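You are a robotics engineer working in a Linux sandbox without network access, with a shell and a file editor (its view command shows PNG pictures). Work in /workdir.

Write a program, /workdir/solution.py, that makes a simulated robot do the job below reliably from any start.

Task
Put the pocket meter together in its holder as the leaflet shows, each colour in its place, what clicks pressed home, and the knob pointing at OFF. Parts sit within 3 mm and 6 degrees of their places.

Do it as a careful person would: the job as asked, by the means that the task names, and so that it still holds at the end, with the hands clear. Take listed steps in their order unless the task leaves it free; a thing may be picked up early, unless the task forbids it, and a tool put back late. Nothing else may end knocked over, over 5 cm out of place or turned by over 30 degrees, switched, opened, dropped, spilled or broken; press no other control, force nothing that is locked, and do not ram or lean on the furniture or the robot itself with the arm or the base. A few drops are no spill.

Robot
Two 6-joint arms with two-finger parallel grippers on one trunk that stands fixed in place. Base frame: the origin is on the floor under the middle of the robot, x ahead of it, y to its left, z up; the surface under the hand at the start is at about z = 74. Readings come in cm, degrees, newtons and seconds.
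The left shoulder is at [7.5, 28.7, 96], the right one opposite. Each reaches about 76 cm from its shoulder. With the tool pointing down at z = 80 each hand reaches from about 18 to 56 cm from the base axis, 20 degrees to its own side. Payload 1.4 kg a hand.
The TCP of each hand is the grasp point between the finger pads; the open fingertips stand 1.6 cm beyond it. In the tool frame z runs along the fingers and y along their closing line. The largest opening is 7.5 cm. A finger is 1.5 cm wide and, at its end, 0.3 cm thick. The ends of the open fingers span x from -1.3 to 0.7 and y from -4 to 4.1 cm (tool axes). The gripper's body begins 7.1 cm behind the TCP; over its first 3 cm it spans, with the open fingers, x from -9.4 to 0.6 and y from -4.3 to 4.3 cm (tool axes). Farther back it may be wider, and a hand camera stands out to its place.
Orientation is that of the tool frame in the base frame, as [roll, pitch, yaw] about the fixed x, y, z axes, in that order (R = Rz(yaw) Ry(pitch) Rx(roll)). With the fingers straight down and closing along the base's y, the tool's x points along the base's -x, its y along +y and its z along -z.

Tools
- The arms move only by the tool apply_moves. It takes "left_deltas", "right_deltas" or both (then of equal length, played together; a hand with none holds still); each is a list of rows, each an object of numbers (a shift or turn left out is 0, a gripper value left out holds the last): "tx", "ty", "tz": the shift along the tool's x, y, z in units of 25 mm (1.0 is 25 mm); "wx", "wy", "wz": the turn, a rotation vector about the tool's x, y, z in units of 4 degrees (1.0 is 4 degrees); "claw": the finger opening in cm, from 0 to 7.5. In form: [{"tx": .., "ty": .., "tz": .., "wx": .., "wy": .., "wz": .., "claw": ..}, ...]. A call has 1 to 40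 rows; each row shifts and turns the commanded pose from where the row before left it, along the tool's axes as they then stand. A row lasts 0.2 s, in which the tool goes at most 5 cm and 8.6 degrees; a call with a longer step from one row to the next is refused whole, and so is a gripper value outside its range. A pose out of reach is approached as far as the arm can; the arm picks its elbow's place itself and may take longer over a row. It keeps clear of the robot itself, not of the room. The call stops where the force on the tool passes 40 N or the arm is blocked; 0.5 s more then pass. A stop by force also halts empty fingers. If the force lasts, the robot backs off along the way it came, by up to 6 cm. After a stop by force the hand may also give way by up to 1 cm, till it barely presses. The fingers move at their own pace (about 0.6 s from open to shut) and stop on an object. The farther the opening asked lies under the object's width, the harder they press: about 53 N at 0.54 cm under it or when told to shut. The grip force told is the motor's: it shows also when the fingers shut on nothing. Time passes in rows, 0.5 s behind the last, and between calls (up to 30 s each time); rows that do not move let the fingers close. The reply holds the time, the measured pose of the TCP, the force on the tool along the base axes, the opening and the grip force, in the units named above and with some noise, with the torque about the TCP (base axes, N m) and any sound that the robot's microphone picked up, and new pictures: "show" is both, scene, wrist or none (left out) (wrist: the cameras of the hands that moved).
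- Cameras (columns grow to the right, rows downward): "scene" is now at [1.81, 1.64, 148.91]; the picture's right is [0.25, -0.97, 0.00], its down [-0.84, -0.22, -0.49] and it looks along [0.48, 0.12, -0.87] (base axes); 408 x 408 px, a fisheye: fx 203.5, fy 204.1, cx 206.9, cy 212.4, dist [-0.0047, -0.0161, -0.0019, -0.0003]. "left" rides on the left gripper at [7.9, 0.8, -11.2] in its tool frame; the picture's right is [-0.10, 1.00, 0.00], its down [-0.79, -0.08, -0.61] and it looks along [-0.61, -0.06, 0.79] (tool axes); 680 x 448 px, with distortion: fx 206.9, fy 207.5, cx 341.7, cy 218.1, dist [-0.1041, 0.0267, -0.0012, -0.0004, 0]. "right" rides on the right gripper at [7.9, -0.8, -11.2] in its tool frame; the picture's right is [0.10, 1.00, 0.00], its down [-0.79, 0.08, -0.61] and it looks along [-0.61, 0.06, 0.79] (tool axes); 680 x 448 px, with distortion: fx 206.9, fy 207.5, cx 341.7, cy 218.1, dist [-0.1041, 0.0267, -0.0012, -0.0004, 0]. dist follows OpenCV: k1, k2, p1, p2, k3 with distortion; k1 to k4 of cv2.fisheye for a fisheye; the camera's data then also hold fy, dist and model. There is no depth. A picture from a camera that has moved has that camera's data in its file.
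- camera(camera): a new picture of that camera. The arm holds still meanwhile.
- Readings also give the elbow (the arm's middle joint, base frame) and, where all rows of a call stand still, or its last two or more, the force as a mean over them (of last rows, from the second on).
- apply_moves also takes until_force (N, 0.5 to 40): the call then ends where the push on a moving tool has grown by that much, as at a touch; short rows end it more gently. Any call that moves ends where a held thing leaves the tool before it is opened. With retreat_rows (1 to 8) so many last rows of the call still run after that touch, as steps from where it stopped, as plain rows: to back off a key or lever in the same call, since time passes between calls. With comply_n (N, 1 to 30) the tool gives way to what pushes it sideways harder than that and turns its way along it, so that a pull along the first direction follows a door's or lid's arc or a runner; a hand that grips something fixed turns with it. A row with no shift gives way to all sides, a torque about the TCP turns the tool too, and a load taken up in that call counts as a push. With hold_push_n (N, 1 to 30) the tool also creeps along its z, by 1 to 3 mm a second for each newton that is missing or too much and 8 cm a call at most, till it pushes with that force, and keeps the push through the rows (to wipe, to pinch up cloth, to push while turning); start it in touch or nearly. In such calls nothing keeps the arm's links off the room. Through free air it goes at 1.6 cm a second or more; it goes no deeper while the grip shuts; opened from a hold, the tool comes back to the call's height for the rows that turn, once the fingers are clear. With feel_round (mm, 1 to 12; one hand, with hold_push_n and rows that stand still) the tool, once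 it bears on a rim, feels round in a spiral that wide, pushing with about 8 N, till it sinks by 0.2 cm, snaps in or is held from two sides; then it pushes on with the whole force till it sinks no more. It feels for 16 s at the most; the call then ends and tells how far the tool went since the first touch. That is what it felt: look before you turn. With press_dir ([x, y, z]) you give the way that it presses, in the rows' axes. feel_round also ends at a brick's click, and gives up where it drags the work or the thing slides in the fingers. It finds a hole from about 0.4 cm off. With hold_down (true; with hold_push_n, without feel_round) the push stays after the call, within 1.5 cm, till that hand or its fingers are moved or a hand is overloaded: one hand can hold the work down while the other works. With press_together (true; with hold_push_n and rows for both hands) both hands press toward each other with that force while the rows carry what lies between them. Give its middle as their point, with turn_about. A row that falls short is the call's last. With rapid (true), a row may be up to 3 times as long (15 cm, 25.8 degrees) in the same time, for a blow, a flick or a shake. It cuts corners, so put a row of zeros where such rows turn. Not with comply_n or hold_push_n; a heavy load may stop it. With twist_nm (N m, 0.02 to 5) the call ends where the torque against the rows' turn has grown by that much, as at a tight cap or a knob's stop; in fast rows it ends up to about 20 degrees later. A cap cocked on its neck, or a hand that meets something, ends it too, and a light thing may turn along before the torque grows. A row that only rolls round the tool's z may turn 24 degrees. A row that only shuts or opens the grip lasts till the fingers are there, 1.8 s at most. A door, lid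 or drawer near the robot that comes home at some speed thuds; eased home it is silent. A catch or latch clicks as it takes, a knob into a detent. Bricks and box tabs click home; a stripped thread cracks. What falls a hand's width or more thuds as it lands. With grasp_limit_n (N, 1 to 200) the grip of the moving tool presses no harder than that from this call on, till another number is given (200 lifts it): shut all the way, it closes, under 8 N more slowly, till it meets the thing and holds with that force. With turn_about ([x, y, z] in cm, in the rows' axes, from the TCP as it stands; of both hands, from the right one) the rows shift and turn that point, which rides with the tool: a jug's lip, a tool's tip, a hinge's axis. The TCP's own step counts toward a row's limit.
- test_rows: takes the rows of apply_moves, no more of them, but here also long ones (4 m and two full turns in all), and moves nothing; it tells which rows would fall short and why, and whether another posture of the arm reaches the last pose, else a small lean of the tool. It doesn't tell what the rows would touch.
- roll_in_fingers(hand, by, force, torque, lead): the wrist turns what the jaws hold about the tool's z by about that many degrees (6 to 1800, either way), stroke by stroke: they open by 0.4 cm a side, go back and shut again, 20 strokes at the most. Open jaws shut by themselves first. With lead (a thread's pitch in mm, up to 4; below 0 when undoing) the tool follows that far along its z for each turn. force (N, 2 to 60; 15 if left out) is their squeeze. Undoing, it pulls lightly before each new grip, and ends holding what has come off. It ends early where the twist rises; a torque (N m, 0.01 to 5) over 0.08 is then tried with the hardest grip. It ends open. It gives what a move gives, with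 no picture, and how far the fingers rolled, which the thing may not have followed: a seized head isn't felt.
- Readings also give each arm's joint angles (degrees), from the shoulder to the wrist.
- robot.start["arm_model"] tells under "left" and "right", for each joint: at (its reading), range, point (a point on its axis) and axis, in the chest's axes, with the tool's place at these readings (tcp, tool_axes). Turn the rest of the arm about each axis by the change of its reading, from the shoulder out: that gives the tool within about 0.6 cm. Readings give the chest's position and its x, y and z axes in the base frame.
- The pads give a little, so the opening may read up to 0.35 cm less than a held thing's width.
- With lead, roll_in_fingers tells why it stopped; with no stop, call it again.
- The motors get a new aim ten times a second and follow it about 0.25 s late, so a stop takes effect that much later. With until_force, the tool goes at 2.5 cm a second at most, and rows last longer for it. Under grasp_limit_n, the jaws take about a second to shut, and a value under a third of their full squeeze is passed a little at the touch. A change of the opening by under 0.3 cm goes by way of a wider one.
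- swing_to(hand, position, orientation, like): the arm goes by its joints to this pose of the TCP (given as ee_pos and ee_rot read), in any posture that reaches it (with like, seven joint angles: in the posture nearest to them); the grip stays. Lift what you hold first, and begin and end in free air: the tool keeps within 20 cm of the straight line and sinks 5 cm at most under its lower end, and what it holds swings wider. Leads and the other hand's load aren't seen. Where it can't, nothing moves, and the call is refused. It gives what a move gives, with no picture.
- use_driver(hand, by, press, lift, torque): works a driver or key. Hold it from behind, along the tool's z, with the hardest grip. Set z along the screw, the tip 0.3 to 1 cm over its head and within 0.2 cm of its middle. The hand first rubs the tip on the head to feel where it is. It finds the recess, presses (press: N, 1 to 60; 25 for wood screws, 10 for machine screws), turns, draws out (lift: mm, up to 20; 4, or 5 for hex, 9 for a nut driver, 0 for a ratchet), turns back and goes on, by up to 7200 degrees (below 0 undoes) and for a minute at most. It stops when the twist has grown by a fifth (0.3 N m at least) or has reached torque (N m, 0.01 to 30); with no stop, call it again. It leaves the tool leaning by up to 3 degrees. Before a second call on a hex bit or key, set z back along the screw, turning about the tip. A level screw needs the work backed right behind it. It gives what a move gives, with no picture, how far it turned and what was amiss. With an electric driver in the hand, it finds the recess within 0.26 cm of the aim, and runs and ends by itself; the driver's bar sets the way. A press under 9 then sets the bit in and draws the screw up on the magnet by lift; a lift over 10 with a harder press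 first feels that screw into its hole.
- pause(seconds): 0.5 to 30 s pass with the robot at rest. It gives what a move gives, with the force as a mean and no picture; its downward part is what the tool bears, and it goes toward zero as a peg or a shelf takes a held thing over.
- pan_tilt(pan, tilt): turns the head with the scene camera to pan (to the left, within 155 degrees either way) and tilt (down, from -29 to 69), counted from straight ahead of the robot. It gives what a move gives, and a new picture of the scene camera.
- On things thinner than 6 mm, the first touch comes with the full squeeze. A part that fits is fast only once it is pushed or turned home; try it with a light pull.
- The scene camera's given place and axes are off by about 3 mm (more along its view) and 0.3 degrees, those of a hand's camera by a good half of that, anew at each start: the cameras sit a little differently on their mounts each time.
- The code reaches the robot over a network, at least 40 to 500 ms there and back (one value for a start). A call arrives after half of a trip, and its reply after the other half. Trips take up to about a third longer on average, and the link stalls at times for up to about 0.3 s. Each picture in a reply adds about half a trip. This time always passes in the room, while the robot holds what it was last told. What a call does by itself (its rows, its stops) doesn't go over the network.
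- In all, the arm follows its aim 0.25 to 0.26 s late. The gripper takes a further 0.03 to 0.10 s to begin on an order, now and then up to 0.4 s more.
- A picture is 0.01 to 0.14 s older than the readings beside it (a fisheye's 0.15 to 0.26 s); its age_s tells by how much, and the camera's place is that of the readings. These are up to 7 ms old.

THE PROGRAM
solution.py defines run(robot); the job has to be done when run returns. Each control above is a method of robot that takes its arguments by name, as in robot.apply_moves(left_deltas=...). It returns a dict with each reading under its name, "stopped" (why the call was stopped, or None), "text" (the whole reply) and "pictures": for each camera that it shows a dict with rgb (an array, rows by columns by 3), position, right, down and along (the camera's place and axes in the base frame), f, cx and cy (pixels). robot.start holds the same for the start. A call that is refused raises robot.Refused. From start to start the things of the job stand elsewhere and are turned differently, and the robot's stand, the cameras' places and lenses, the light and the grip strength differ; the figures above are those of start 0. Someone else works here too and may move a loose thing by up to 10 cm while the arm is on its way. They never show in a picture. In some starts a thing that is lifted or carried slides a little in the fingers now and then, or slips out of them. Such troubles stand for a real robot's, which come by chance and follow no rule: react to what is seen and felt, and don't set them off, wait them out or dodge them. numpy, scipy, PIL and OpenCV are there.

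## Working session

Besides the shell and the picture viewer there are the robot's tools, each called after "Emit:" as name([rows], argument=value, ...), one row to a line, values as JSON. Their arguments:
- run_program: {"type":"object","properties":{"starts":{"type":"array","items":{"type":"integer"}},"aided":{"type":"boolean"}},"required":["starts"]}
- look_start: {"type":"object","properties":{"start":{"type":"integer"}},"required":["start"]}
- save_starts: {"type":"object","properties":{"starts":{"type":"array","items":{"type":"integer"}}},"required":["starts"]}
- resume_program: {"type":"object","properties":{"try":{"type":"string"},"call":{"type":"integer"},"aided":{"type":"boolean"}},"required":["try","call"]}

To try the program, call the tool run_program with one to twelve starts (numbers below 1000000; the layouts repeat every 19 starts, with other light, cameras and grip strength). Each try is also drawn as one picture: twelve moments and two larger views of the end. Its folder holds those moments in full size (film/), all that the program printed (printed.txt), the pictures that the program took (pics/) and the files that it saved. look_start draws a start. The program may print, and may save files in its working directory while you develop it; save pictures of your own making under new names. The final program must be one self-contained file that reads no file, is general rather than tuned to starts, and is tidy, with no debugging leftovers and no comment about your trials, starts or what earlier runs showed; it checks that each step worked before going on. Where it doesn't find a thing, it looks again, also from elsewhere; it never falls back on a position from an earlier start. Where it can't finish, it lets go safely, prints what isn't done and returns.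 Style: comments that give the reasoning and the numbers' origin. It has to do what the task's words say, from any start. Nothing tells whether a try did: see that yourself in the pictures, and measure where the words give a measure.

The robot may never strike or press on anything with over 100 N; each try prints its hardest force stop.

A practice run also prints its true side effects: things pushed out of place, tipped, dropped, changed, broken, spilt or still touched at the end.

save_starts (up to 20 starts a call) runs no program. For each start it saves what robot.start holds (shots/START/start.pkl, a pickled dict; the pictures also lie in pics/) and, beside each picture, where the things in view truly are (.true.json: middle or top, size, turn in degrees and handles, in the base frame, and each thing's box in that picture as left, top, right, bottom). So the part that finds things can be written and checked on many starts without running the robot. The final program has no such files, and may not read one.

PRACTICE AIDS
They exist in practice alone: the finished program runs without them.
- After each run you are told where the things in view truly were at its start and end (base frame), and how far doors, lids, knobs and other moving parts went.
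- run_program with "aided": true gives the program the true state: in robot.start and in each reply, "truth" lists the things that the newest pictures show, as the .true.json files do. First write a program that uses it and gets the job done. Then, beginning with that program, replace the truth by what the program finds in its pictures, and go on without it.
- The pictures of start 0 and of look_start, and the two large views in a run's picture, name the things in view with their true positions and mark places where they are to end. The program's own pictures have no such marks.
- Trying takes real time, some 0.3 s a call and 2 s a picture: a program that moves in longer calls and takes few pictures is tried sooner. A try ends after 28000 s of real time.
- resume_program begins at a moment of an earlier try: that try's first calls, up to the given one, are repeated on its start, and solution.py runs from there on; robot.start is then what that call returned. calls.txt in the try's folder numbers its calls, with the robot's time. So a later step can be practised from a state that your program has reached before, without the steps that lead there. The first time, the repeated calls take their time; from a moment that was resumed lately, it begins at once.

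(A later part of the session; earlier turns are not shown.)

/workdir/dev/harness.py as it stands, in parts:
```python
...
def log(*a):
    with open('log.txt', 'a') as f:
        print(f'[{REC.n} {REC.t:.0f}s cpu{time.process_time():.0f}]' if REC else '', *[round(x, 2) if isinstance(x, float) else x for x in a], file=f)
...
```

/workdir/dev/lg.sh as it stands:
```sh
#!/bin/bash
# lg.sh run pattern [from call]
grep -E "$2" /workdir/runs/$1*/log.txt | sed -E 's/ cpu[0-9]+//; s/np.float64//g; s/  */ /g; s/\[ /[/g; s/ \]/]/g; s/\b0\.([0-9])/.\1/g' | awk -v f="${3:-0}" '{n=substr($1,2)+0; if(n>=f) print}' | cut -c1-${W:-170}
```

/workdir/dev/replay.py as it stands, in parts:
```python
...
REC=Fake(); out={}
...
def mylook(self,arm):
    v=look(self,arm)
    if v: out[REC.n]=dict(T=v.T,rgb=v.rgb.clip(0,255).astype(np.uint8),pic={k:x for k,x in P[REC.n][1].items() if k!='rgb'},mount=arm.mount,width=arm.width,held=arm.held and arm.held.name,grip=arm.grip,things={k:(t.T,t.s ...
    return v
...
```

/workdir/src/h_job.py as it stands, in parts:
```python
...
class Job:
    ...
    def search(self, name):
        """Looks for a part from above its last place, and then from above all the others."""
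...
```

Emit:
run_program(starts=[33,24,20])

```text
start 33: the program ran to its end; ended at 364 s after 186 calls; force stops 0; side effects: none; picture: runs/017_start33/film.png
truly, at the start (base frame, cm): meter board middle [38.0, 20.9, 77.1], turned -75.0 degrees; display block middle [36.1, -8.8, 75.5], turned -2.0 degrees; switch rotor middle [35.9, -0.6, 75.5], turned -91.0 degrees; block battery middle [43.2, -6.2, 75.6], turned -152.0 degrees; white fuse middle [25.7, -6.6, 75.9], turned -87.0 degrees; orange fuse middle [25.6, -2.6, 75.9], turned -87.0 degrees; white button middle [25.5, -15.2, 75.5], turned -87.0 degrees; black button middle [43.7, -16.1, 75.5], turned 151.0 degrees; meter front shell middle [35.8, 29.3, 75.7], turned -75.0 degrees; range knob middle [36.3, -13.6, 76.0], turned -87.0 degrees; black socket collar middle [30.6, -2.4, 75.3], turned -52.0 degrees; red socket collar middle [30.8, -16.8, 75.3], turned 130.0 degrees; parts board middle [34.0, -8.2, 75.0], turned -87.0 degrees; parts board middle [36.9, 25.3, 74.9], turned -75.0 degrees; meter back shell middle [43.5, 8.0, 75.8], turned -90.0 degrees; folded grey t-shirt middle [41.9, -38.7, 76.9], turned -89.0 degrees
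truly, at the end (base frame, cm): meter board middle [43.6, 8.1, 77.9], turned -90.0 degrees; display block middle [36.1, -8.8, 75.5], turned -2.0 degrees; switch rotor middle [35.9, -0.6, 75.5], turned -91.0 degrees; white fuse middle [25.7, -6.6, 75.9], turned -87.0 degrees; orange fuse middle [25.6, -2.6, 75.9], turned -87.0 degrees; white button middle [25.5, -15.2, 75.5], turned -87.0 degrees; black button middle [43.7, -16.1, 75.5], turned 151.0 degrees; meter front shell middle [35.8, 29.3, 75.7], turned -75.0 degrees; range knob middle [36.3, -13.6, 76.0], turned -87.0 degrees; black socket collar middle [30.6, -2.4, 75.3], turned -52.0 degrees; red socket collar middle [30.8, -16.8, 75.3], turned 130.0 degrees; parts board middle [34.0, -8.2, 75.0], turned -87.0 degrees; meter back shell middle [43.5, 8.1, 75.8], turned -90.0 degrees; remote control middle [29.5, -60.5, 74.8], turned -88.0 degrees; folded grey t-shirt middle [41.9, -38.7, 76.9], turned -89.0 degrees; folded grey t-shirt middle [42.6, -38.4, 74.9], turned -91.0 degrees
ake_plan(bench, self.arms, name), {thing.name: thing.T for thing in bench.loose()}
                    ~~~~~~~~~^^^^^^^^^^^^^^^^^^^^^^^^
  File "solution.py", line 1307, in make_plan
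    raise Failure('no arm can take it from where it lies')
<run_path>.Failure: no arm can take it from where it lies

start 24: the program ran to its end; ended at 966 s after 484 calls; force stops 0; side effects: none; picture: runs/017_start24/film.png
truly, at the start (base frame, cm): meter board middle [46.4, 24.9, 77.1], turned -97.0 degrees; display block middle [58.2, -13.0, 75.5], turned -167.0 degrees; switch rotor middle [47.6, -0.8, 75.5], turned 138.0 degrees; block battery middle [55.9, -3.4, 75.6], turned 0.0 degrees; white fuse middle [42.4, -2.8, 75.9], turned -91.0 degrees; orange fuse middle [42.4, 1.2, 75.9], turned -91.0 degrees; white button middle [46.0, 3.6, 75.5], turned -67.0 degrees; black button middle [41.5, 3.7, 75.5], turned -173.0 degrees; meter front shell middle [47.4, 33.6, 75.7], turned -97.0 degrees; range knob middle [52.5, -10.4, 76.0], turned -91.0 degrees; black socket collar middle [41.7, -5.2, 75.3], turned 92.0 degrees; red socket collar middle [53.5, 2.8, 75.3], turned 129.0 degrees; remote control middle [39.5, -55.5, 74.8], turned -88.0 degrees; parts board middle [46.9, 29.4, 74.9], turned -97.0 degrees; folded grey t-shirt middle [51.9, -33.7, 76.9], turned -89.0 degrees; meter back shell middle [53.5, 13.0, 75.8], turned -90.0 degrees
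truly, at the end (base frame, cm): meter board middle [53.5, 13.0, 77.9], turned -90.0 degrees; display block middle [57.7, 13.0, 77.5], turned -90.0 degrees; white button middle [60.0, 14.3, 78.3], turned -61.0 degrees; black button middle [60.1, 11.7, 78.3], turned -157.0 degrees; meter front shell middle [53.5, 13.0, 77.7], turned -90.0 degrees; range knob middle [54.1, 13.0, 79.0], turned -90.0 degrees; black socket collar middle [46.9, 14.3, 79.1], turned 126.0 degrees; red socket collar middle [46.9, 11.7, 79.1], turned 143.0 degrees; meter back shell middle [53.5, 13.0, 75.8], turned -90.0 degrees; parts board middle [46.9, 29.4, 74.9], turned -97.0 degrees; parts board middle [50.6, -4.9, 75.0], turned -91.0 degrees; remote control middle [39.5, -55.5, 74.8], turned -88.0 degrees; pocket meter leaflet middle [78.5, 24.4, 87.3], turned -105.0 degrees; folded grey t-shirt middle [51.9, -33.7, 76.9], turned -89.0 degrees; folded grey t-shirt middle [52.6, -33.4, 74.9], turned -91.0 degrees; mended tuner middle [55.3, -55.0, 74.9], turned -2.0 degrees

start 20: the program ran to its end; ended at 1229 s after 602 calls; force stops 1, the hardest at 40 N; side effects: none; picture: runs/017_start20/film.png
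truly, at the start (base frame, cm): meter board middle [34.3, 15.0, 77.1], turned -107.0 degrees; display block middle [45.8, -17.9, 75.5], turned -96.0 degrees; switch rotor middle [36.4, -8.2, 75.5], turned -29.0 degrees; block battery middle [47.9, -8.1, 75.6], turned 68.0 degrees; white fuse middle [30.1, -9.8, 75.9], turned -96.0 degrees; orange fuse middle [30.5, -5.8, 75.9], turned -96.0 degrees; white button middle [40.6, -14.7, 75.5], turned 62.0 degrees; black button middle [26.3, -19.4, 75.5], turned 36.0 degrees; meter front shell middle [36.9, 23.3, 75.7], turned -107.0 degrees; range knob middle [32.5, -18.0, 75.9], turned -45.0 degrees; black socket collar middle [37.3, -14.1, 75.3], turned -175.0 degrees; red socket collar middle [28.0, -16.3, 75.3], turned 21.0 degrees; parts board middle [35.7, 19.3, 74.9], turned -107.0 degrees; meter back shell middle [43.5, 3.0, 75.8], turned -90.0 degrees; parts board middle [38.1, -12.6, 75.0], turned -96.0 degrees; folded grey t-shirt middle [41.9, -43.7, 76.9], turned -89.0 degrees
truly, at the end (base frame, cm): meter board middle [43.6, 3.0, 77.9], turned -90.0 degrees; display block middle [47.8, 3.0, 77.5], turned -90.0 degrees; white button middle [50.2, 4.3, 78.3], turned 79.0 degrees; black button middle [50.1, 1.7, 78.3], turned 81.0 degrees; meter front shell middle [43.5, 3.0, 77.7], turned -90.0 degrees; range knob middle [44.1, 3.0, 79.0], turned -91.0 degrees; black socket collar middle [36.9, 4.4, 79.1], turned -177.0 degrees; red socket collar middle [36.9, 1.8, 79.1], turned 27.0 degrees; meter back shell middle [43.5, 3.0, 75.8], turned -90.0 degrees; parts board middle [38.1, -12.6, 75.0], turned -96.0 degrees; parts board middle [35.7, 19.3, 74.9], turned -107.0 degrees; folded grey t-shirt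 middle [41.9, -43.7, 76.9], turned -89.0 degrees; folded grey t-shirt middle [42.6, -43.4, 74.9], turned -91.0 degrees; remote control middle [29.5, -65.5, 74.8], turned -88.0 degrees; pocket meter leaflet middle [72.8, -1.6, 87.3], turned -79.0 degrees; mended tuner middle [45.3, -65.0, 74.9], turned -2.0 degrees
```

```bash
cd /workdir; cat > dev/ins.py <<'E'
import re,sys,glob
def nums(s): return [float(x) for x in re.findall(r'-?\d+\.?\d*(?:e-?\d+)?',s)]
rows={}
for d in sorted(glob.glob(f'/workdir/runs/{sys.argv[1]}*')):
    cur=None
    for l in open(d+'/log.txt'):
        b=l.split(']',1)[1].strip() if l.startswith('[') else ''
        if b.startswith('PLAN'):
            name=re.match(r'PLAN (.*?) (True|False)',b); cur=[d.split('start')[1]+'@'+l.split()[0][1:], b.split("'")[1][0]+re.search(r"'lean', (-?\d+)",b).group(1)]; n=name.group(1)+('' if name.group(2)=='True' else ' relay'); k=c=lk=0; rows.setdefault(n,[]).append(cur)
        elif not cur: continue
        elif b.startswith('follow'): k+=1
        elif b.startswith('load'): lk+=1; cur.append('SLID') if 'SLID' in b else 0
        elif b.startswith('shut'): cur.append(f'{k}m|'); k=0
        elif re.match(r'(in|press\d+) \[',b):
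            tag=b.split(' [')[0]; v=nums(b.split('[')[1])
            cur.append((f'{k}m{lk}l({v[0]*10:.1f},{v[1]*10:.1f},{v[2]*10:.1f})' if tag=='in' else 'p'+tag[5:]+f'({v[2]*10:.1f})')+('*' if b.endswith('True') else '')); k=lk=0
        elif b.startswith('SEAT'):
            p=b.split('['); v=nums(p[2]); cur.append(f'S{nums(p[0])[0]}/{nums(p[1].split("]")[1])[0]}({v[0]*10:.1f},{v[1]*10:.1f},{v[2]*10:.1f};{v[3]:.0f},{v[4]:.0f})')
        elif re.match('NOT|BACK|INTERR|STOPPED|REFUS',b) or "'pop" in b or 'thud' in b: cur.append('<'+b[:60]+'>')
for n,r in rows.items():
    if len(sys.argv)>2 and not re.search(sys.argv[2],n): continue
    print('==',n)
    for c in r: print(' ',' '.join(c).replace('0.','.'))
E
python dev/ins.py 017
```

```text
== battery relay
  20@16 r8 3m| 6m3l(-.2,-.7,-1.4)
  24@18 r30 8m| 7m4l(.0,.3,-.2)
== battery
  20@36 r8 4m| SLID 11m6l(1.6,1.2,4.8) p7(3.7) p12(1.8) p17(-.7) 13m5l(-.4,2.0,1.0) p7(-.1) p12(-5.4)* S.68/.68(.4,-.5,.6;-1,-0)
  24@45 l8
  24@51 l8 7m| 5m3l(1.7,1.0,3.6) p7(.5) p12(-3.5)* S.83/.84(-.2,.6,1.2;1,-0)
  33@16 r16 6m| <STOPPED stopped in row 7 (right hand): the held thing left t> <INTERRUPTED battery stopped in row 7 (right hand): the held >
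  33@29 r16 5m| SLID 14m6l(.3,.5,3.1) p7(1.0) p12(-4.1)* S.73/.73(.1,-.5,1.1;-1,0)
== board
  20@88 l8 6m| 14m5l(1.1,.5,-1.1) S.79/.79(.2,-.1,.8;-0,-0)
  24@76 l16 5m| 11m6l(.0,.3,-1.1) S.82/.81(-.5,-.2,1.0;-0,0)
  33@64 l8 5m| 11m6l(-.3,-.3,.2) S.85/.85(.4,-.0,.5;-0,-0)
== white fuse
  20@121 l8 6m| 10m6l(-.9,.2,1.5) p7(-1.1) p12(-4.1)* S.76/.73(-.2,-.1,-.1;0,-1)
  24@106 l16 4m| 10m4l(-.1,.5,.3) p7(-1.0) p12(-5.0)* S.72/.71(-.3,.1,-.3;0,-2)
  33@94 l-12 4m| 6m3l(-.7,.4,.8) p7(-1.8) p12(-3.2) p17(-3.8) 8m5l(-2.2,.8,-4.3) p7(-8.5) p12(-1.9) p17(-11.4) 5m3l(-2.8,1.6,-4.9) p7(-6.6) p12(-7.6) p17(-8.6) SLID 6m4l(-1.8,.9,-5.7) p7(-11.8) p12(-16.2) p17(-16.7) 2m1l(-4.1,1.5,-8.6) p7(-14.8) p12(-16.0) p17(-16.9) 7m2l(-4.3,2.0,-1.1) p7(-17.7) p12(-19.0) p17(-2.8) <BACK white fuse> 6m4l(-.8,-.8,1.8)
== orange fuse
  20@153 l8 6m| 14m6l(.2,.8,1.0) p7(-2.6)* S.79/.8(-.4,.1,-.3;-0,0)
  24@134 l8 3m| 19m6l(-1.0,-.3,1.1) p7(-3.7)* S.79/.81(-.5,-.0,-.2;-0,0)
== white button
  20@188 l24 8m| SLID 19m6l(.3,.2,-.9)* S.94/.94(-.8,.6,.9;-0,-0)
  24@171 l24 5m| 11m6l(-.7,.5,-2.6)* S.9/.93(-1.0,.4,1.1;0,-1)
== black button
  20@229 l24 5m| 27m6l(2.4,-2.4,3.0) p7(1.4) p12(.2) p17(-2.2) 24m6l(1.9,-1.2,-2.3)* S.78/.8(-.2,.1,-.6;1,1)
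  24@201 l30 5m| 26m6l(.2,-.4,-2.7)* S.86/.86(.2,.2,-.5;2,2)
== rotor
  20@308 r16 5m| 4m2l(.4,1.3,-1.6) S.9/.9(.2,.3,.5;0,-1)
  24@246 l16 4m| 19m6l(-.8,.5,-2.4) S.95/.95(-.2,.6,.6;-0,-1)
== display
  20@327 r24 6m| 14m5l(.5,-.5,-1.2) S.84/.86(.0,.0,.7;1,-1)
  24@306 l24 6m| 12m6l(.1,-.7,-2.1) S.92/.94(.4,-.1,.5;1,-2)
== front shell
  20@360 l8 4m| 6m4l(.0,-.3,-.3) p7(-2.0)* S.85/.85(-.1,-.3,.8;-0,-0)
  24@338 l16 3m| 9m3l(-1.3,.8,-1.9)* S.89/.89(-.5,.3,.4;-0,-0)
== knob
  20@383 r16 4m| 17m6l(-.4,-.4,-.7)* S.89/.88(.4,-.0,-.6;-0,0)
  24@385 l36 6m| 13m6l(-.0,-.3,-2.5)* S.86/.86(.4,-.2,-.4;0,-0)
== black collar
  20@418 r8 6m| 6m3l(-.1,1.1,-1.9)* S.78/.78(-.0,-.1,-.3;0,0)
  24@418 l16 13m| 7m3l(.4,.8,-2.1)* S.92/.93(.1,.1,-.0;0,1)
== red collar
  20@441 l16 5m| 22m6l(-1.5,-1.8,3.8) p7(2.9) p12(1.9) <STOPPED stopped in row 6 (left hand): the force on the tool > <INTERRUPTED red collar stopped in row 6 (left hand): the for> <EXTRA {'heard': 'pop', 'stops so far': '1, the hardest at 40> SLID 12m6l(1.9,-2.1,-2.3) p7(-3.4) p12(-4.1) p17(-5.0) <EXTRA {'heard': 'pop', 'stops so far': '1, the hardest at 40> 26m6l(1.9,-2.0,-2.6)* <EXTRA {'heard': 'pop', 'stops so far': '1, the hardest at 40> S.77/.8(.5,-.4,-.1;3,2) <NOT SEATED red collar>
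  20@538 l8 6m| 4m2l(1.3,-.6,-1.5) p7(-3.0)* <EXTRA {'heard': 'pop', 'stops so far': '1, the hardest at 40> S.75/.77(.1,.2,-.9;2,1) <NOT SEATED red collar>
  20@559 l8 8m| <EXTRA {'heard': 'pop', 'stops so far': '1, the hardest at 40> 19m6l(1.1,-.8,-2.2)* S.85/.86(.3,-.2,-1.0;2,2)
  24@449 l24 5m| 14m6l(.3,-.1,-2.2)* S.84/.85(.3,.1,-.4;1,1)
== display relay
  24@283 r24 4m| 7m4l(.2,-.0,.3)
== knob relay
  24@361 r16 4m| 8m4l(-.4,-.1,-.9)
```

```bash
cd /workdir; W=150 dev/lg.sh 017_start24 'follow|trim|look|load|crept| in ' 139 | sed -E 's/ sag.*//; s/doubt [0-9.]+ //; s/(follow|look) (left|right)/\1/' | head -72
```

```text
[139 294s] follow 6 step [0. 1.2 .61 -1.66 0. 0.] miss [-.02 .2 -.46 .25 .02 .02]
[139 294s] trim [0. -.06 0. -.18 .27 0.] [0. .05 0. .08 .08 0.]
[139 294s] trimmed [-.13 -.01 -.03 .06 -.04 -.01]
[141 296s] look score .81 off [.06 .07 .01 -.01 0. .08] {}
[142 300s] follow 7 step [0. -1.37 -1.02 2.39 0. 0.] miss [-.02 -.08 -.11 .04 -0. .04]
[143 303s] follow 10 step [-15.13 -.34 -9.78 8.4 -1.39 -14.51] miss [.08 .02 -.1 .04 -.09 .2]
[144 303s] look score .86 off [-.07 -.13 .07 -.04 .04 -.08] {}
[144 303s] load .71 [-0. 0. -0. 0. .02 -.03] .67 [-.06 .01 .08 .03 -.19 -1.06] 
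[145 307s] follow 5 step [0. 1.88 4.31 -6.92 0. 0.] miss [-.03 -.38 .49 -.18 -.06 .01]
[146 307s] look score .81 off [.04 .02 -.02 -.04 0. .01] {}
[146 307s] load .69 [-0. -0. -0. -.01 .04 -.22] .67 [-.07 .01 .11 .03 .07 -1.86] 
[146 307s] trim [0. .62 0. .31 .04 0.] [0. .54 0. .14 .01 0.]
[147 310s] follow 3 step [0. 0. 0. .31 0. 0.] miss [-.02 -.07 .06 .31 -.02 .06]
[147 310s] trim [0. .58 0. .36 .06 0.] [0. .5 0. .16 .02 0.]
[148 312s] follow 3 step [0. 0. 0. .36 0. 0.] miss [-.09 -.01 .06 -.17 -0. -0.]
[148 312s] trim [0. .61 0. -.11 .29 0.] [0. .52 0. .05 .09 0.]
[149 313s] follow 3 step [0. 0. 0. -.11 .27 0.] miss [-.05 .02 -.03 -.04 -.11 -0.]
[149 313s] trim [0. .61 0. -.07 .01 0.] [0. .53 0. .03 0. 0.]
[150 313s] crept [-0. -.03 -.08 .11 -.07 .06]
[150 313s] look score .83 off [.03 .13 -.02 .04 -.04 .13] {}
[150 313s] load .66 [-.01 0. -0. .01 .06 .01] .67 [-.12 .01 .17 .03 .06 -.82] 
[150 313s] trim [0. .66 0. -.15 -.36 0.] [0. .57 0. .07 .11 0.]
[151 316s] follow 3 step [0. 0. 0. -.14 -.31 0.] miss [.08 -.02 -.08 -.04 .03 .06]
[151 316s] trim [0. .6 0. -.11 -.19 0.] [0. .52 0. .05 .06 0.]
[152 318s] follow 3 step [0. 0. 0. -.11 -.19 0.] miss [0. -.03 .03 .14 -.19 -0.]
[152 318s] trim [0. .58 0. .16 -.2 0.] [0. .5 0. .07 .06 0.]
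[153 320s] follow 3 step [0. 0. 0. .16 -.2 0.] miss [.02 .02 -.02 -.37 -0. 0.]
[153 320s] trim [0. .6 0. -.39 -.06 0.] [0. .51 0. .18 .02 0.]
[154 321s] follow 3 step [0. 0. 0. -.38 0. 0.] miss [-.05 .01 .01 -.38 -.08 -0.]
[154 321s] trim [0. .61 0. -.38 -.01 0.] [0. .52 0. .17 0. 0.]
[155 323s] follow 3 step [0. 0. 0. -.37 0. 0.] miss [-.05 0. .01 .33 -.02 0.]
[155 323s] trim [0. .61 0. .34 .12 0.] [0. .53 0. .16 .04 0.]
[156 325s] follow 3 step [0. 0. 0. .34 0. 0.] miss [-.01 -.02 .08 -.27 0. -0.]
[156 325s] trim [0. .64 0. -.19 .16 0.] [0. .55 0. .09 .05 0.]
[157 326s] follow 3 step [0. 0. 0. -.19 0. 0.] miss [-.02 .03 -.03 -.14 .01 0.]
[157 326s] trim [0. .64 0. -.17 .21 0.] [0. .55 0. .08 .07 0.]
[158 328s] follow 3 step [0. 0. 0. -.17 0. 0.] miss [.03 .01 .01 -.16 -.01 0.]
[158 328s] trim [0. .66 0. -.15 .13 0.] [0. .57 0. .07 .04 0.]
[159 328s] look score .83 off [.01 .03 .01 .04 .01 .03] {}
[159 328s] load .68 [0. -0. 0. -.01 .05 -.22] .66 [-.04 0. .08 .02 .23 -1.88] 
[159 328s] trim [0. .73 0. -.18 .15 0.] [0. .62 0. .08 .05 0.]
[160 331s] follow 3 step [0. 0. 0. -.18 .12 0.] miss [.09 -.04 -0. -.11 .07 .06]
[160 331s] trim [0. .69 0. -.12 -.14 0.] [0. .59 0. .05 .05 0.]
[161 333s] follow 3 step [0. 0. 0. -.12 -.13 0.] miss [.06 -.01 .01 -.1 -.05 0.]
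[161 333s] trim [0. .69 0. -.1 -.19 0.] [0. .59 0. .04 .06 0.]
[162 334s] follow 3 step [0. 0. 0. 0. -.19 0.] miss [-.04 0. .02 .02 -.08 -0.]
[162 334s] trim [0. .7 0. -.07 .03 0.] [0. .6 0. .03 .01 0.]
[163 334s] look score .83 off [-.02 -.1 0. .02 -.04 -.14] {}
[163 334s] load .71 [0. -0. 0. -0. .04 -.13] .69 [-.07 .01 .12 .03 .09 -1.42] 
[163 334s] trim [0. .78 0. -.1 .26 0.] [0. .67 0. .05 .08 0.]
[164 337s] follow 3 step [0. 0. 0. -.1 .22 0.] miss [0. -.05 .05 .05 .09 .05]
[164 337s] trim [0. .75 0. .08 .07 0.] [0. .65 0. .04 .02 0.]
[165 337s] look score .83 off [-.02 .01 -.02 -.1 .08 .04] {}
[165 337s] load .71 [0. 0. 0. 0. .04 -.09] .7 [-.08 .01 .14 .04 .17 -1.27] 
[166 342s] follow 12 step [0. 2.33 0. -.36 0. 0.] miss [-.02 .94 .32 -.55 -.07 .06]
[166 342s] in [-.1 -.03 .11 .15 .94 .46] [-1.5, 1.0, 3.1] .54 False
[170 349s] follow 9 step [0. -2.46 -3.54 6. 0. 0.] miss [-.02 -.03 .23 -.05 .01 0.]
[171 349s] crept [0. -.1 .2 -.04 -.07 .03]
[171 349s] look score .85 off [.04 .07 .01 .02 -.01 .1] {}
[172 355s] follow 10 step [11.85 -15.61 27.61 -28.37 -1.53 -18.3] miss [.18 .16 .22 .23 .19 .13]
[173 355s] crept [.12 -.1 -.03 .16 -.03 .2]
[173 355s] look score .83 off [-.02 .24 -.15 .22 -.09 -.1] {}
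[174 359s] follow 7 step [.2 5.53 3.51 -8.5 0. .23] miss [.06 -.03 -.3 .36 -.01 .33]
[175 359s] crept [.13 -.17 .06 .06 .03 .2]
[175 359s] look score .78 off [.05 .07 -.05 .1 .04 .01] {'white button': (.39, 86)}
[176 363s] follow 5 step [0. 1.46 0. -1.76 0. .23] miss [.07 .14 .05 .11 .01 -.07]
[176 363s] trim [0. .28 0. .54 -.14 0.] [0. .24 0. .23 .04 0.]
[177 364s] follow 3 step [0. .28 0. .53 0. 0.] miss [.16 -.06 -0. .11 .01 -0.]
[177 364s] trim [0. -.06 0. .11 -.59 0.] [0. .05 0. .05 .17 0.]
[178 366s] follow 3 step [0. 0. 0. 0. -.59 0.] miss [-.07 -.01 .01 .01 -0. 0.]
[178 366s] trim [0. -.07 0. .12 .19 0.] [0. .06 0. .05 .06 0.]
[178 366s] trimmed [-.01 -.06 -.04 -.45 .51 -.04]
```

```bash
cd /workdir; export OMP_NUM_THREADS=1 OPENBLAS_NUM_THREADS=1; rm -rf old/src017; cp -r src old/src017; python - <<'E'
s=open('/workdir/dev/replay.py').read()
s=s.replace("out[REC.n]=dict(T=v.T,","out[REC.n]=dict(side=arm.side,motors=arm.motors,way=arm.way,errors=arm.errors,T=v.T,")
open('/workdir/dev/replay.py','w').write(s)
E
for r in 017_start24 017_start20; do python dev/replay.py $r & done; wait; python dev/replay.py 017_start33
```

```text
017_start24 142
017_start20 161
Failure('no arm can take it from where it lies')
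017_start33 56
```

```bash
cd /workdir; wc -l src/*.py; cat src/a_head.py src/e_arm.py
```

```text
   66 src/a_head.py
   82 src/b_solids.py
  164 src/c_models.py
  294 src/d_vision.py
  305 src/e_arm.py
  209 src/f_bench.py
  188 src/g_plan.py
  257 src/h_job.py
 1565 total
import itertools
import re

import cv2
import numpy as np
from scipy.linalg import block_diag
from scipy.ndimage import gaussian_filter1d
from scipy.spatial import ConvexHull
from scipy.spatial.transform import Rotation


# ---------------------------------------------------------------- poses (4 x 4; cm and degrees)

def pose(xyz=(0, 0, 0), turn=(0, 0, 0)):
    """A pose from a shift and a rotation vector."""
    T = np.eye(4)
    T[:3, :3] = cv2.Rodrigues(np.radians(np.asarray(turn, float)))[0]
    T[:3, 3] = xyz
    return T


def flat(x, y, z, yaw=0.0):
    return pose((x, y, z), (0, 0, yaw))


def inv(T):
    out = np.eye(4)
    out[:3, :3] = T[:3, :3].T
    out[:3, 3] = -T[:3, :3].T @ T[:3, 3]
    return out


def apply(T, points):
    return np.asarray(points, float) @ T[:3, :3].T + T[:3, 3]


def rotvec(R):
    return np.degrees(Rotation.from_matrix(R[:3, :3]).as_rotvec())


def gap(T, ref):
    """How T lies from ref: shift and rotation vector, both along the common frame's axes."""
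    return np.r_[T[:3, 3] - ref[:3, 3], rotvec(T[:3, :3] @ ref[:3, :3].T)]


def nudge(T, step):
    """The inverse of gap: T shifted, and turned about its own origin."""
    out = pose(T[:3, 3] + step[:3], step[3:])
    out[:3, :3] = out[:3, :3] @ T[:3, :3]
    return out


def yaw_of(T):
    return np.degrees(np.arctan2(T[1, 0] - T[0, 1], T[0, 0] + T[1, 1]))


def tilt_of(T):
    return np.degrees(np.arccos(np.clip(T[2, 2], -1, 1)))


def wrap(angle, period=360.0):
    return (angle + period / 2) % period - period / 2


def norm(v):
    return float(np.linalg.norm(v))


# ---------------------------------------------------------------- the arms
# Six joints: shoulder pan and lift, elbow, wrist pitch, yaw and roll. Lengths and ranges are those
# of robot.start['arm_model'], but the elbow is kept 14 degrees short of stretched.

LIMITS = np.array([(-148, 173), (-88, 118), (28, 175), (-88, 88), (2, 178), (-118, 118)], float)
UPPER_ARM, FOREARM, BEND = 26.4, np.hypot(24.5, 6.0), np.arctan2(6.0, 24.5)
WRIST_TO_TOOL = pose((0, 0, 0), (0, 90, 0)) @ pose((4.4, 0, 16.63))

# Measured on the arms, for each joint. A motor stays where it is while its command lies within
# FRICTION (degrees) of SAG from it. Once it slides, it comes to rest SCATTER from where it should.
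FRICTION = np.array([0.4, 1.55, 0.9, 0.7, 0.75, 0.7])
SAG = np.array([0, -0.27, -0.25, 0.15, 0, 0])
SCATTER = np.array([0.1, 0.15, 0.3, 0.2, 0.1, 0.1])
TRAILING = np.array([0, 0, 0, 0.7, 0.7, 0.7])       # rows of its speed that it trails beyond the common delay
STIFFNESS = np.array([140, 140, 140, 17.5, 17.5, 17.5])     # N cm a degree
LIFT, PITCH, YAW, ROLL = 1, 3, 4, 5
ONLY_LIFT = np.eye(6)[LIFT]

# What sets the true hand apart from its readings: the motors' zeros (6), a shift of the whole arm
# (3), the gears' play (6), and a rest that holds only near the posture where it was seen (6).
ERRORS = np.r_[np.zeros(9), 0.4, 0.15, 0.1, 0.1, 0.2, 0.17, np.zeros(6)]
REST = np.array([0.12, 0.12, 0.12, 0.25, 0.25, 0.25])
ERROR_SIZES = np.r_[np.full(6, 2.0), np.full(3, 1.0), np.full(6, 0.1), REST]


def shoulder(sign):
    return np.array([6.0, 30.0 * sign, 96.0])


def forward(sign, q):
    pitch = q[1] + q[2] - 90 + q[3]
    a, b, c = np.radians(q[1]), np.radians(q[1] + q[2]) - BEND, np.radians(pitch)
    out = 2 + UPPER_ARM * np.sin(a) + FOREARM * np.sin(b) + 7.4 * np.cos(c)
    up = UPPER_ARM * np.cos(a) + FOREARM * np.cos(b) - 7.4 * np.sin(c)
    return (flat(*shoulder(sign), -sign * q[0]) @ pose((out, 0, up), (0, pitch, 0))
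            @ flat(0, 0, 0, sign * (q[4] - 90)) @ pose(turn=(-sign * q[5], 0, 0)) @ WRIST_TO_TOOL)


def inverse(sign, T):
    """The joint angles for a pose of the tool; beyond reach the elbow comes out stretched."""
    wrist = T @ inv(WRIST_TO_TOOL)
    x, y, z = wrist[:3, 3] - shoulder(sign)
    pan = np.degrees(np.arctan2(y, x))
    M = flat(0, 0, 0, -pan) @ wrist
    pitch, yaw, roll = np.arctan2(-M[2, 0], M[0, 0]), np.arcsin(np.clip(M[1, 0], -1, 1)), np.arctan2(-M[1, 2], M[1, 1])
    out, up = np.hypot(x, y) - 2 - 7.4 * np.cos(pitch), z + 7.4 * np.sin(pitch)
    fold = np.arccos(np.clip((out ** 2 + up ** 2 - UPPER_ARM ** 2 - FOREARM ** 2) / (2 * UPPER_ARM * FOREARM), -1, 1))
    lift = np.arctan2(out, up) - np.arctan2(FOREARM * np.sin(fold), UPPER_ARM + FOREARM * np.cos(fold))
    return np.r_[-sign * pan, np.degrees([lift, fold + BEND, pitch + np.pi / 2 - lift - fold - BEND,
                                         np.pi / 2 + sign * yaw, -sign * roll])]


def slopes(function, x):
    """How a pose changes with each of the numbers that it depends on."""
    T = function(x)
    return np.array([gap(function(x + 0.01 * e), T) / 0.01 for e in np.eye(len(x))]).T


def hand(xyz, yaw=0.0, lean=0.0):
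    """A pose of the tool: fingers down, tips leaning out towards yaw, the camera on the other side."""
    return flat(*xyz, yaw) @ pose(turn=(0, 180 - lean, 0))


def hand_bodies(width):
    return [(SHAPES[side], flat(0, side * width / 2, 0)) for side in SIDES] + [(SHAPES['palm'], np.eye(4))]


def raised(T, by):
    return flat(0, 0, by) @ T


def eased(count):
    """Shares of a way, for a move that starts and ends gently."""
    s = np.arange(1, count + 1) / count
    return s - 0.6 * np.sin(2 * np.pi * s) / (2 * np.pi)


class Interrupted(Exception):
    """A move ended early: the hand met something or lost its load."""


class Arm:
    """One arm. Poses that go in and out are true ones, as far as its camera has taught it.
    Joint angles that go in and out are those beyond the gears' play."""

    def __init__(self, robot, side):
        self.robot, self.side, self.sign = robot, side, 1 if side == 'left' else -1
        self.errors, self.spread = ERRORS.copy(), np.diag(ERROR_SIZES ** 2)
        self.sag, self.drag = SAG.copy(), np.zeros(6)       # drag: friction beyond what was expected
        self.way = np.zeros(6)          # where each gear stands in its play, from -1 to 1
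        self.held = self.grip = None    # the thing in the fingers, and its pose in the tool's frame
        self.snapped = False            # whether the last thing heard was a part clicking home
        self.take(robot.start)
        self.aim, self.seen_at = forward(self.sign, self.motors), self.motors
        view = View(robot.start['pictures'][side])
        self.told_mount = inv(self.aim) @ view.T
        self.mount = self.find_mount(view)

    def find_mount(self, view):
        """The camera's pose in the tool's frame, corrected by where the fingers show."""
        view.T = self.told_mount
        fingers = [Thing(side, flat(0, side * self.width / 2, 0)) for side in SIDES]
        backdrop = Thing('table', pose((0, 0, 12), (180, 0, 0)))
        adjust(view, fingers, [Thing('palm', np.eye(4)), backdrop], (view.T, 0.2 ** 2 * np.eye(6)))
        log('mount', self.side, view.T[:3, 3], mean_score(fingers))  #DBG
        return view.T

    def bodies(self):
        """Hand and load in the tool's frame."""
        return hand_bodies(self.width) + ([(self.held.shape, self.grip)] if self.held else [])

    # ---- readings and true poses

    def take(self, reply):
        """Notes a reply. The joint angles are rounded to 0.1 degrees, so the tool's place refines them."""
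        self.listen(reply)
        q = np.delete(reply[self.side + '_joint angles'], 2)
        weighted = 5 * slopes(lambda q: forward(self.sign, q), q)[:3]
        miss = 5 * (reply[self.side + '_ee_pos'] - forward(self.sign, q)[:3, 3])
        self.motors = q + np.linalg.solve(weighted.T @ weighted + np.eye(6), weighted.T @ miss)
        self.width = reply[self.side + '_gripper_width']
        self.reply = reply  #DBG

    def listen(self, reply):
        for sound in re.findall('snap|pop', reply.get('heard', '')):
            self.snapped = sound == 'snap'

    def angles(self):
        return self.motors - self.errors[9:15] * self.way

    def fade(self, q):
        return np.exp(-0.5 * (norm(q - self.seen_at) / 20) ** 2)

    def place(self, q=None, errors=None):
        """The tool's true pose, now or at other joint angles."""
        errors = self.errors if errors is None else errors
        q = self.motors - errors[9:15] * self.way if q is None else q
        return nudge(pose(errors[6:9]) @ forward(self.sign, q + errors[:6]), errors[15:] * self.fade(q))

    def load(self):
        return self.place() @ self.grip

    def joints(self, T):
        """The joint angles at which the tool truly has the pose T."""
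        T = pose(-self.errors[6:9]) @ T
        rest = self.errors[15:] * self.fade(inverse(self.sign, T) - self.errors[:6])
        return inverse(self.sign, nudge(T, -rest)) - self.errors[:6]

    def room(self, T):
        """Degrees left to the nearest joint limit. None are left where camera or gripper would come
        near the space that the robot keeps free round its stand (x < 19, z < 89 as read)."""
        q = self.joints(T)
        x, _, z = apply(forward(self.sign, q), [self.mount[:3, 3], (-9.4, 4.3, -7.1), (-9.4, -4.3, -7.1)]).T
        return min((q - LIMITS[:, 0]).min(), (LIMITS[:, 1] - q).min()) if ((x > 20.5) | (z > 90.5)).all() else -1.0

    def picture(self):
        """A picture, the camera's expected pose and its covariance: the first half of a Kalman step."""
        reply = self.robot.camera(camera=self.side)
        self.listen(reply)
        view = View(reply['pictures'][self.side])
        before = self.motors  #DBG
        self.motors = inverse(self.sign, view.T @ inv(self.told_mount))
        if np.abs(before - self.motors).max() > 0.1: log('    crept', self.motors - before)  #DBG
        keep = np.r_[np.ones(15), np.full(6, self.fade(self.angles()))]
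        self.errors, self.spread = self.errors * keep, self.spread * np.outer(keep, keep)
        self.spread[15:, 15:] += np.diag(REST ** 2 * (1.1 - keep[15:] ** 2))
        self.seen_at = self.angles()
        self.effect = slopes(lambda errors: self.place(errors=errors) @ self.mount, self.errors)
        view.T, view.spread = self.place() @ self.mount, self.effect @ self.spread @ self.effect.T
        view.riders = [(shape, inv(self.mount) @ T) for shape, T in self.bodies()]
        return view

    def learn(self, view):
        """The second half: takes in where the picture puts the camera."""
        expected = self.effect @ self.spread @ self.effect.T
        gain = self.spread @ self.effect.T @ np.linalg.inv(expected)
        for _ in range(2):
            self.errors = self.errors + gain @ gap(view.T, self.place() @ self.mount)
        self.spread = self.spread - gain @ (expected - view.spread) @ gain.T

    # ---- moving

    def send(self, commands, claw=None, **options):
        """Commands the motors through angles, one set a row, or more rows where a step is too long."""
        rows = []
        for aim in [forward(self.sign, q) for q in commands] or [self.aim]:
            step = gap(aim, self.aim)
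            count = int(max(norm(step[:3]) / 4.8, norm(step[3:]) / 8.3)) + 1
            for _ in range(count):
                local = np.r_[step[:3] @ self.aim[:3, :3] / 2.5, step[3:] @ self.aim[:3, :3] / 4] / count
                rows.append(dict(zip(('tx', 'ty', 'tz', 'wx', 'wy', 'wz'), map(float, local.round(6)))))
                self.aim = nudge(self.aim, step / count)
        if claw is not None:
            rows[0]['claw'] = float(np.clip(claw, 0, 7.5))
        for first in range(0, len(rows), 40):
            reply = self.robot.apply_moves(**{self.side + '_deltas': rows[first:first + 40]}, **options)
            self.take(reply)
            if reply['stopped']:
                self.aim = forward(self.sign, self.motors)      # a stop sets the command to the reading
                raise Interrupted(reply['stopped'])

    def swing(self, T):
        """Through free air by the robot's own planner; this also tells the command anew."""
        q, before = self.joints(T), self.motors
        aim = forward(self.sign, q)
        angles = Rotation.from_matrix(aim[:3, :3]).as_euler('xyz', degrees=True)
        self.take(self.robot.swing_to(hand=self.side, position=aim[:3, 3].tolist(), orientation=angles.tolist(),
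                                      like=np.insert(q, 2, 0).tolist()))
        self.aim, self.way = aim, np.clip(self.way + (self.motors - before) / 0.2, -1, 1)

    def friction(self):
        """The shoulder's friction grows with the load that it bears."""
        return FRICTION + self.drag + 0.96 * (np.sin(np.radians(self.motors[LIFT])) - 0.7) * ONLY_LIFT

    def follow(self, path, free=True, **options):
        """Takes the joints through a list of angles. One that is to turn is commanded ahead by its
        friction. The others get the command at which friction holds them best, and so do all at the
        end of a move through free air; what that move is missed by is made good in later ones."""
        before, last, play = self.motors, self.angles(), np.maximum(self.errors[9:15], 0.05)
        sense, commands = np.zeros(6), []
        for q in path + path[-1:] * 2:
            step, last = q - last, q
            sense = np.clip(sense + step / 0.05, -1, 1)
            motors = q + self.errors[9:15] * (sense + self.way * (1 - np.abs(sense)))
            commands.append(motors + self.sag + sense * self.friction() + TRAILING * step)
        self.send(commands + [motors + self.sag] * free, **options)
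        far = np.ptp([before] + path, axis=0) > 1.5
        self.way = np.where(far, sense, np.clip(self.way + np.abs(sense) * (self.motors - before) / play, -1, 1))
        miss = motors - self.motors
        log('    follow', self.side, len(commands), 'step', motors - before, 'miss', miss, 'sag', self.sag, 'drag', self.drag)  #DBG
        if free:
            stuck = ~far & (np.abs(self.motors - before) < 0.05)      # it lacked more than it shows
            lack = np.clip(miss + stuck * sense * SCATTER, -0.8, 0.8) * (np.abs(sense) == 1)
            self.sag, self.drag = self.sag + 0.2 * lack, self.drag + 0.12 * lack * sense

    def line(self, start, end, pace):
        """Joint angles along a straight way, at most `pace` cm a row. The hand turns about the
        upright in the sense that the wrist's range allows, so that a level load stays level."""
        q0, q1 = self.joints(start), self.joints(end)
        between = [forward(self.sign, q0 + s * (q1 - q0)) for s in np.linspace(0, 1, 7)]
        yaw = sum(yaw_of(b @ inv(a)) for a, b in zip(between, between[1:]))
        yaw += wrap(yaw_of(end @ inv(start)) - yaw)
        step = gap(nudge(end, np.array([0, 0, 0, 0, 0, -yaw])), start)
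        count = int(1.6 * max(norm(step[:3]) / pace, np.hypot(norm(step[3:]), yaw) / (2 * pace))) + 1
        return [self.joints(nudge(nudge(start, s * step), np.array([0, 0, 0, 0, 0, s * yaw]))) for s in eased(count)]

    def through(self, poses, pace=4.0, **options):
        """Straight from pose to pose. A joint that would turn by less than it scatters is left alone."""
        q = self.angles()
        path = [q for a, b in zip([self.place()] + poses, poses) for q in self.line(a, b, pace)]
        needed = np.ptp([q] + path, axis=0) > 1.5 * SCATTER
        self.follow([np.where(needed, angles, q) for angles in path], **options)

    def turns_to(self, T, frame, heading):
        """The turns of shoulder and wrist that bring a frame on the tool to T's place and, if it is
        off by more than `heading` degrees, to its yaw. The elbow, which scatters most, has no part."""
        q = self.angles()
        J, miss = slopes(lambda q: self.place(q) @ frame, q), gap(T, self.place() @ frame)
        rows, joints = [0, 1, 2, 5], [LIFT, PITCH, YAW, ROLL]
        count = 4 if abs(miss[5]) > heading else 3
        turns = np.zeros(6)
        turns[joints[:count]] = np.linalg.solve(J[np.ix_(rows[:count], joints[:count])], miss[rows[:count]])
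        return turns, np.abs(turns) * np.linalg.norm(J[:3], axis=0)

    def trim(self, T, frame, within, heading, rise=np.inf):
        """Pulses single joints, each till what it can put right is under `within` cm (the shoulder:
        under `rise`). The others stay put meanwhile. Tells whether anything had to move."""
        for count in range(10):
            turns, shifts = self.turns_to(T, frame, heading)
            limits = np.array([np.inf, rise, np.inf, within, within, 0]) * (1 + 0.1 * count)
            log('   trim', turns, shifts)  #DBG
            if not (shifts > limits).any():
                break
            self.follow([self.angles() + turns * (shifts > limits)])
        return count > 0

    def push(self, about, force):
        """How far beyond the angles `about` the motors must be commanded to push straight down."""
        return -force * slopes(self.place, about)[2] / np.radians(1) / STIFFNESS

    def sink(self, T, entry, force):
        """Lowers the load to T and pushes lightly. Till the load is past `entry` the shoulder turns alone,
        which can't scatter it sideways; then the wrist keeps its way straight. Gives the angles at T."""
        q = self.angles()
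        J = slopes(lambda q: self.place(q) @ self.grip, q)[:3]
        inside = q + ONLY_LIFT * (T[2, 3] + max(entry - 0.15, 0) - self.load()[2, 3]) / J[2, LIFT]
        home = inside.copy()
        home[[LIFT, PITCH]] += np.linalg.lstsq(J[:, [LIFT, PITCH]], gap(T, self.place(inside) @ self.grip)[:3], rcond=None)[0]
        stops = [q, inside, home, home + self.push(home, force) * ONLY_LIFT]
        self.follow([q for a, b in zip(stops, stops[1:]) for q in np.linspace(a, b, int(abs(b - a)[LIFT] / 0.3) + 2)[1:]], False)
        return home

    def press(self, about, force):
        push, start = self.push(about, force), inverse(self.sign, self.aim)
        end = about + self.errors[9:15] * self.way + self.sag + push + np.clip(push / 0.1, -1, 1) * self.friction()
        self.send(list(np.linspace(start, end, 5)[1:]) + [end] * 2)

    def ease(self):
        """Takes most of a push off, but stops well short of a pull."""
        self.send([self.motors + self.sag - 0.5 * self.friction() * ONLY_LIFT])

    def claw(self, width, **options):
        self.send([], width, **options)
```

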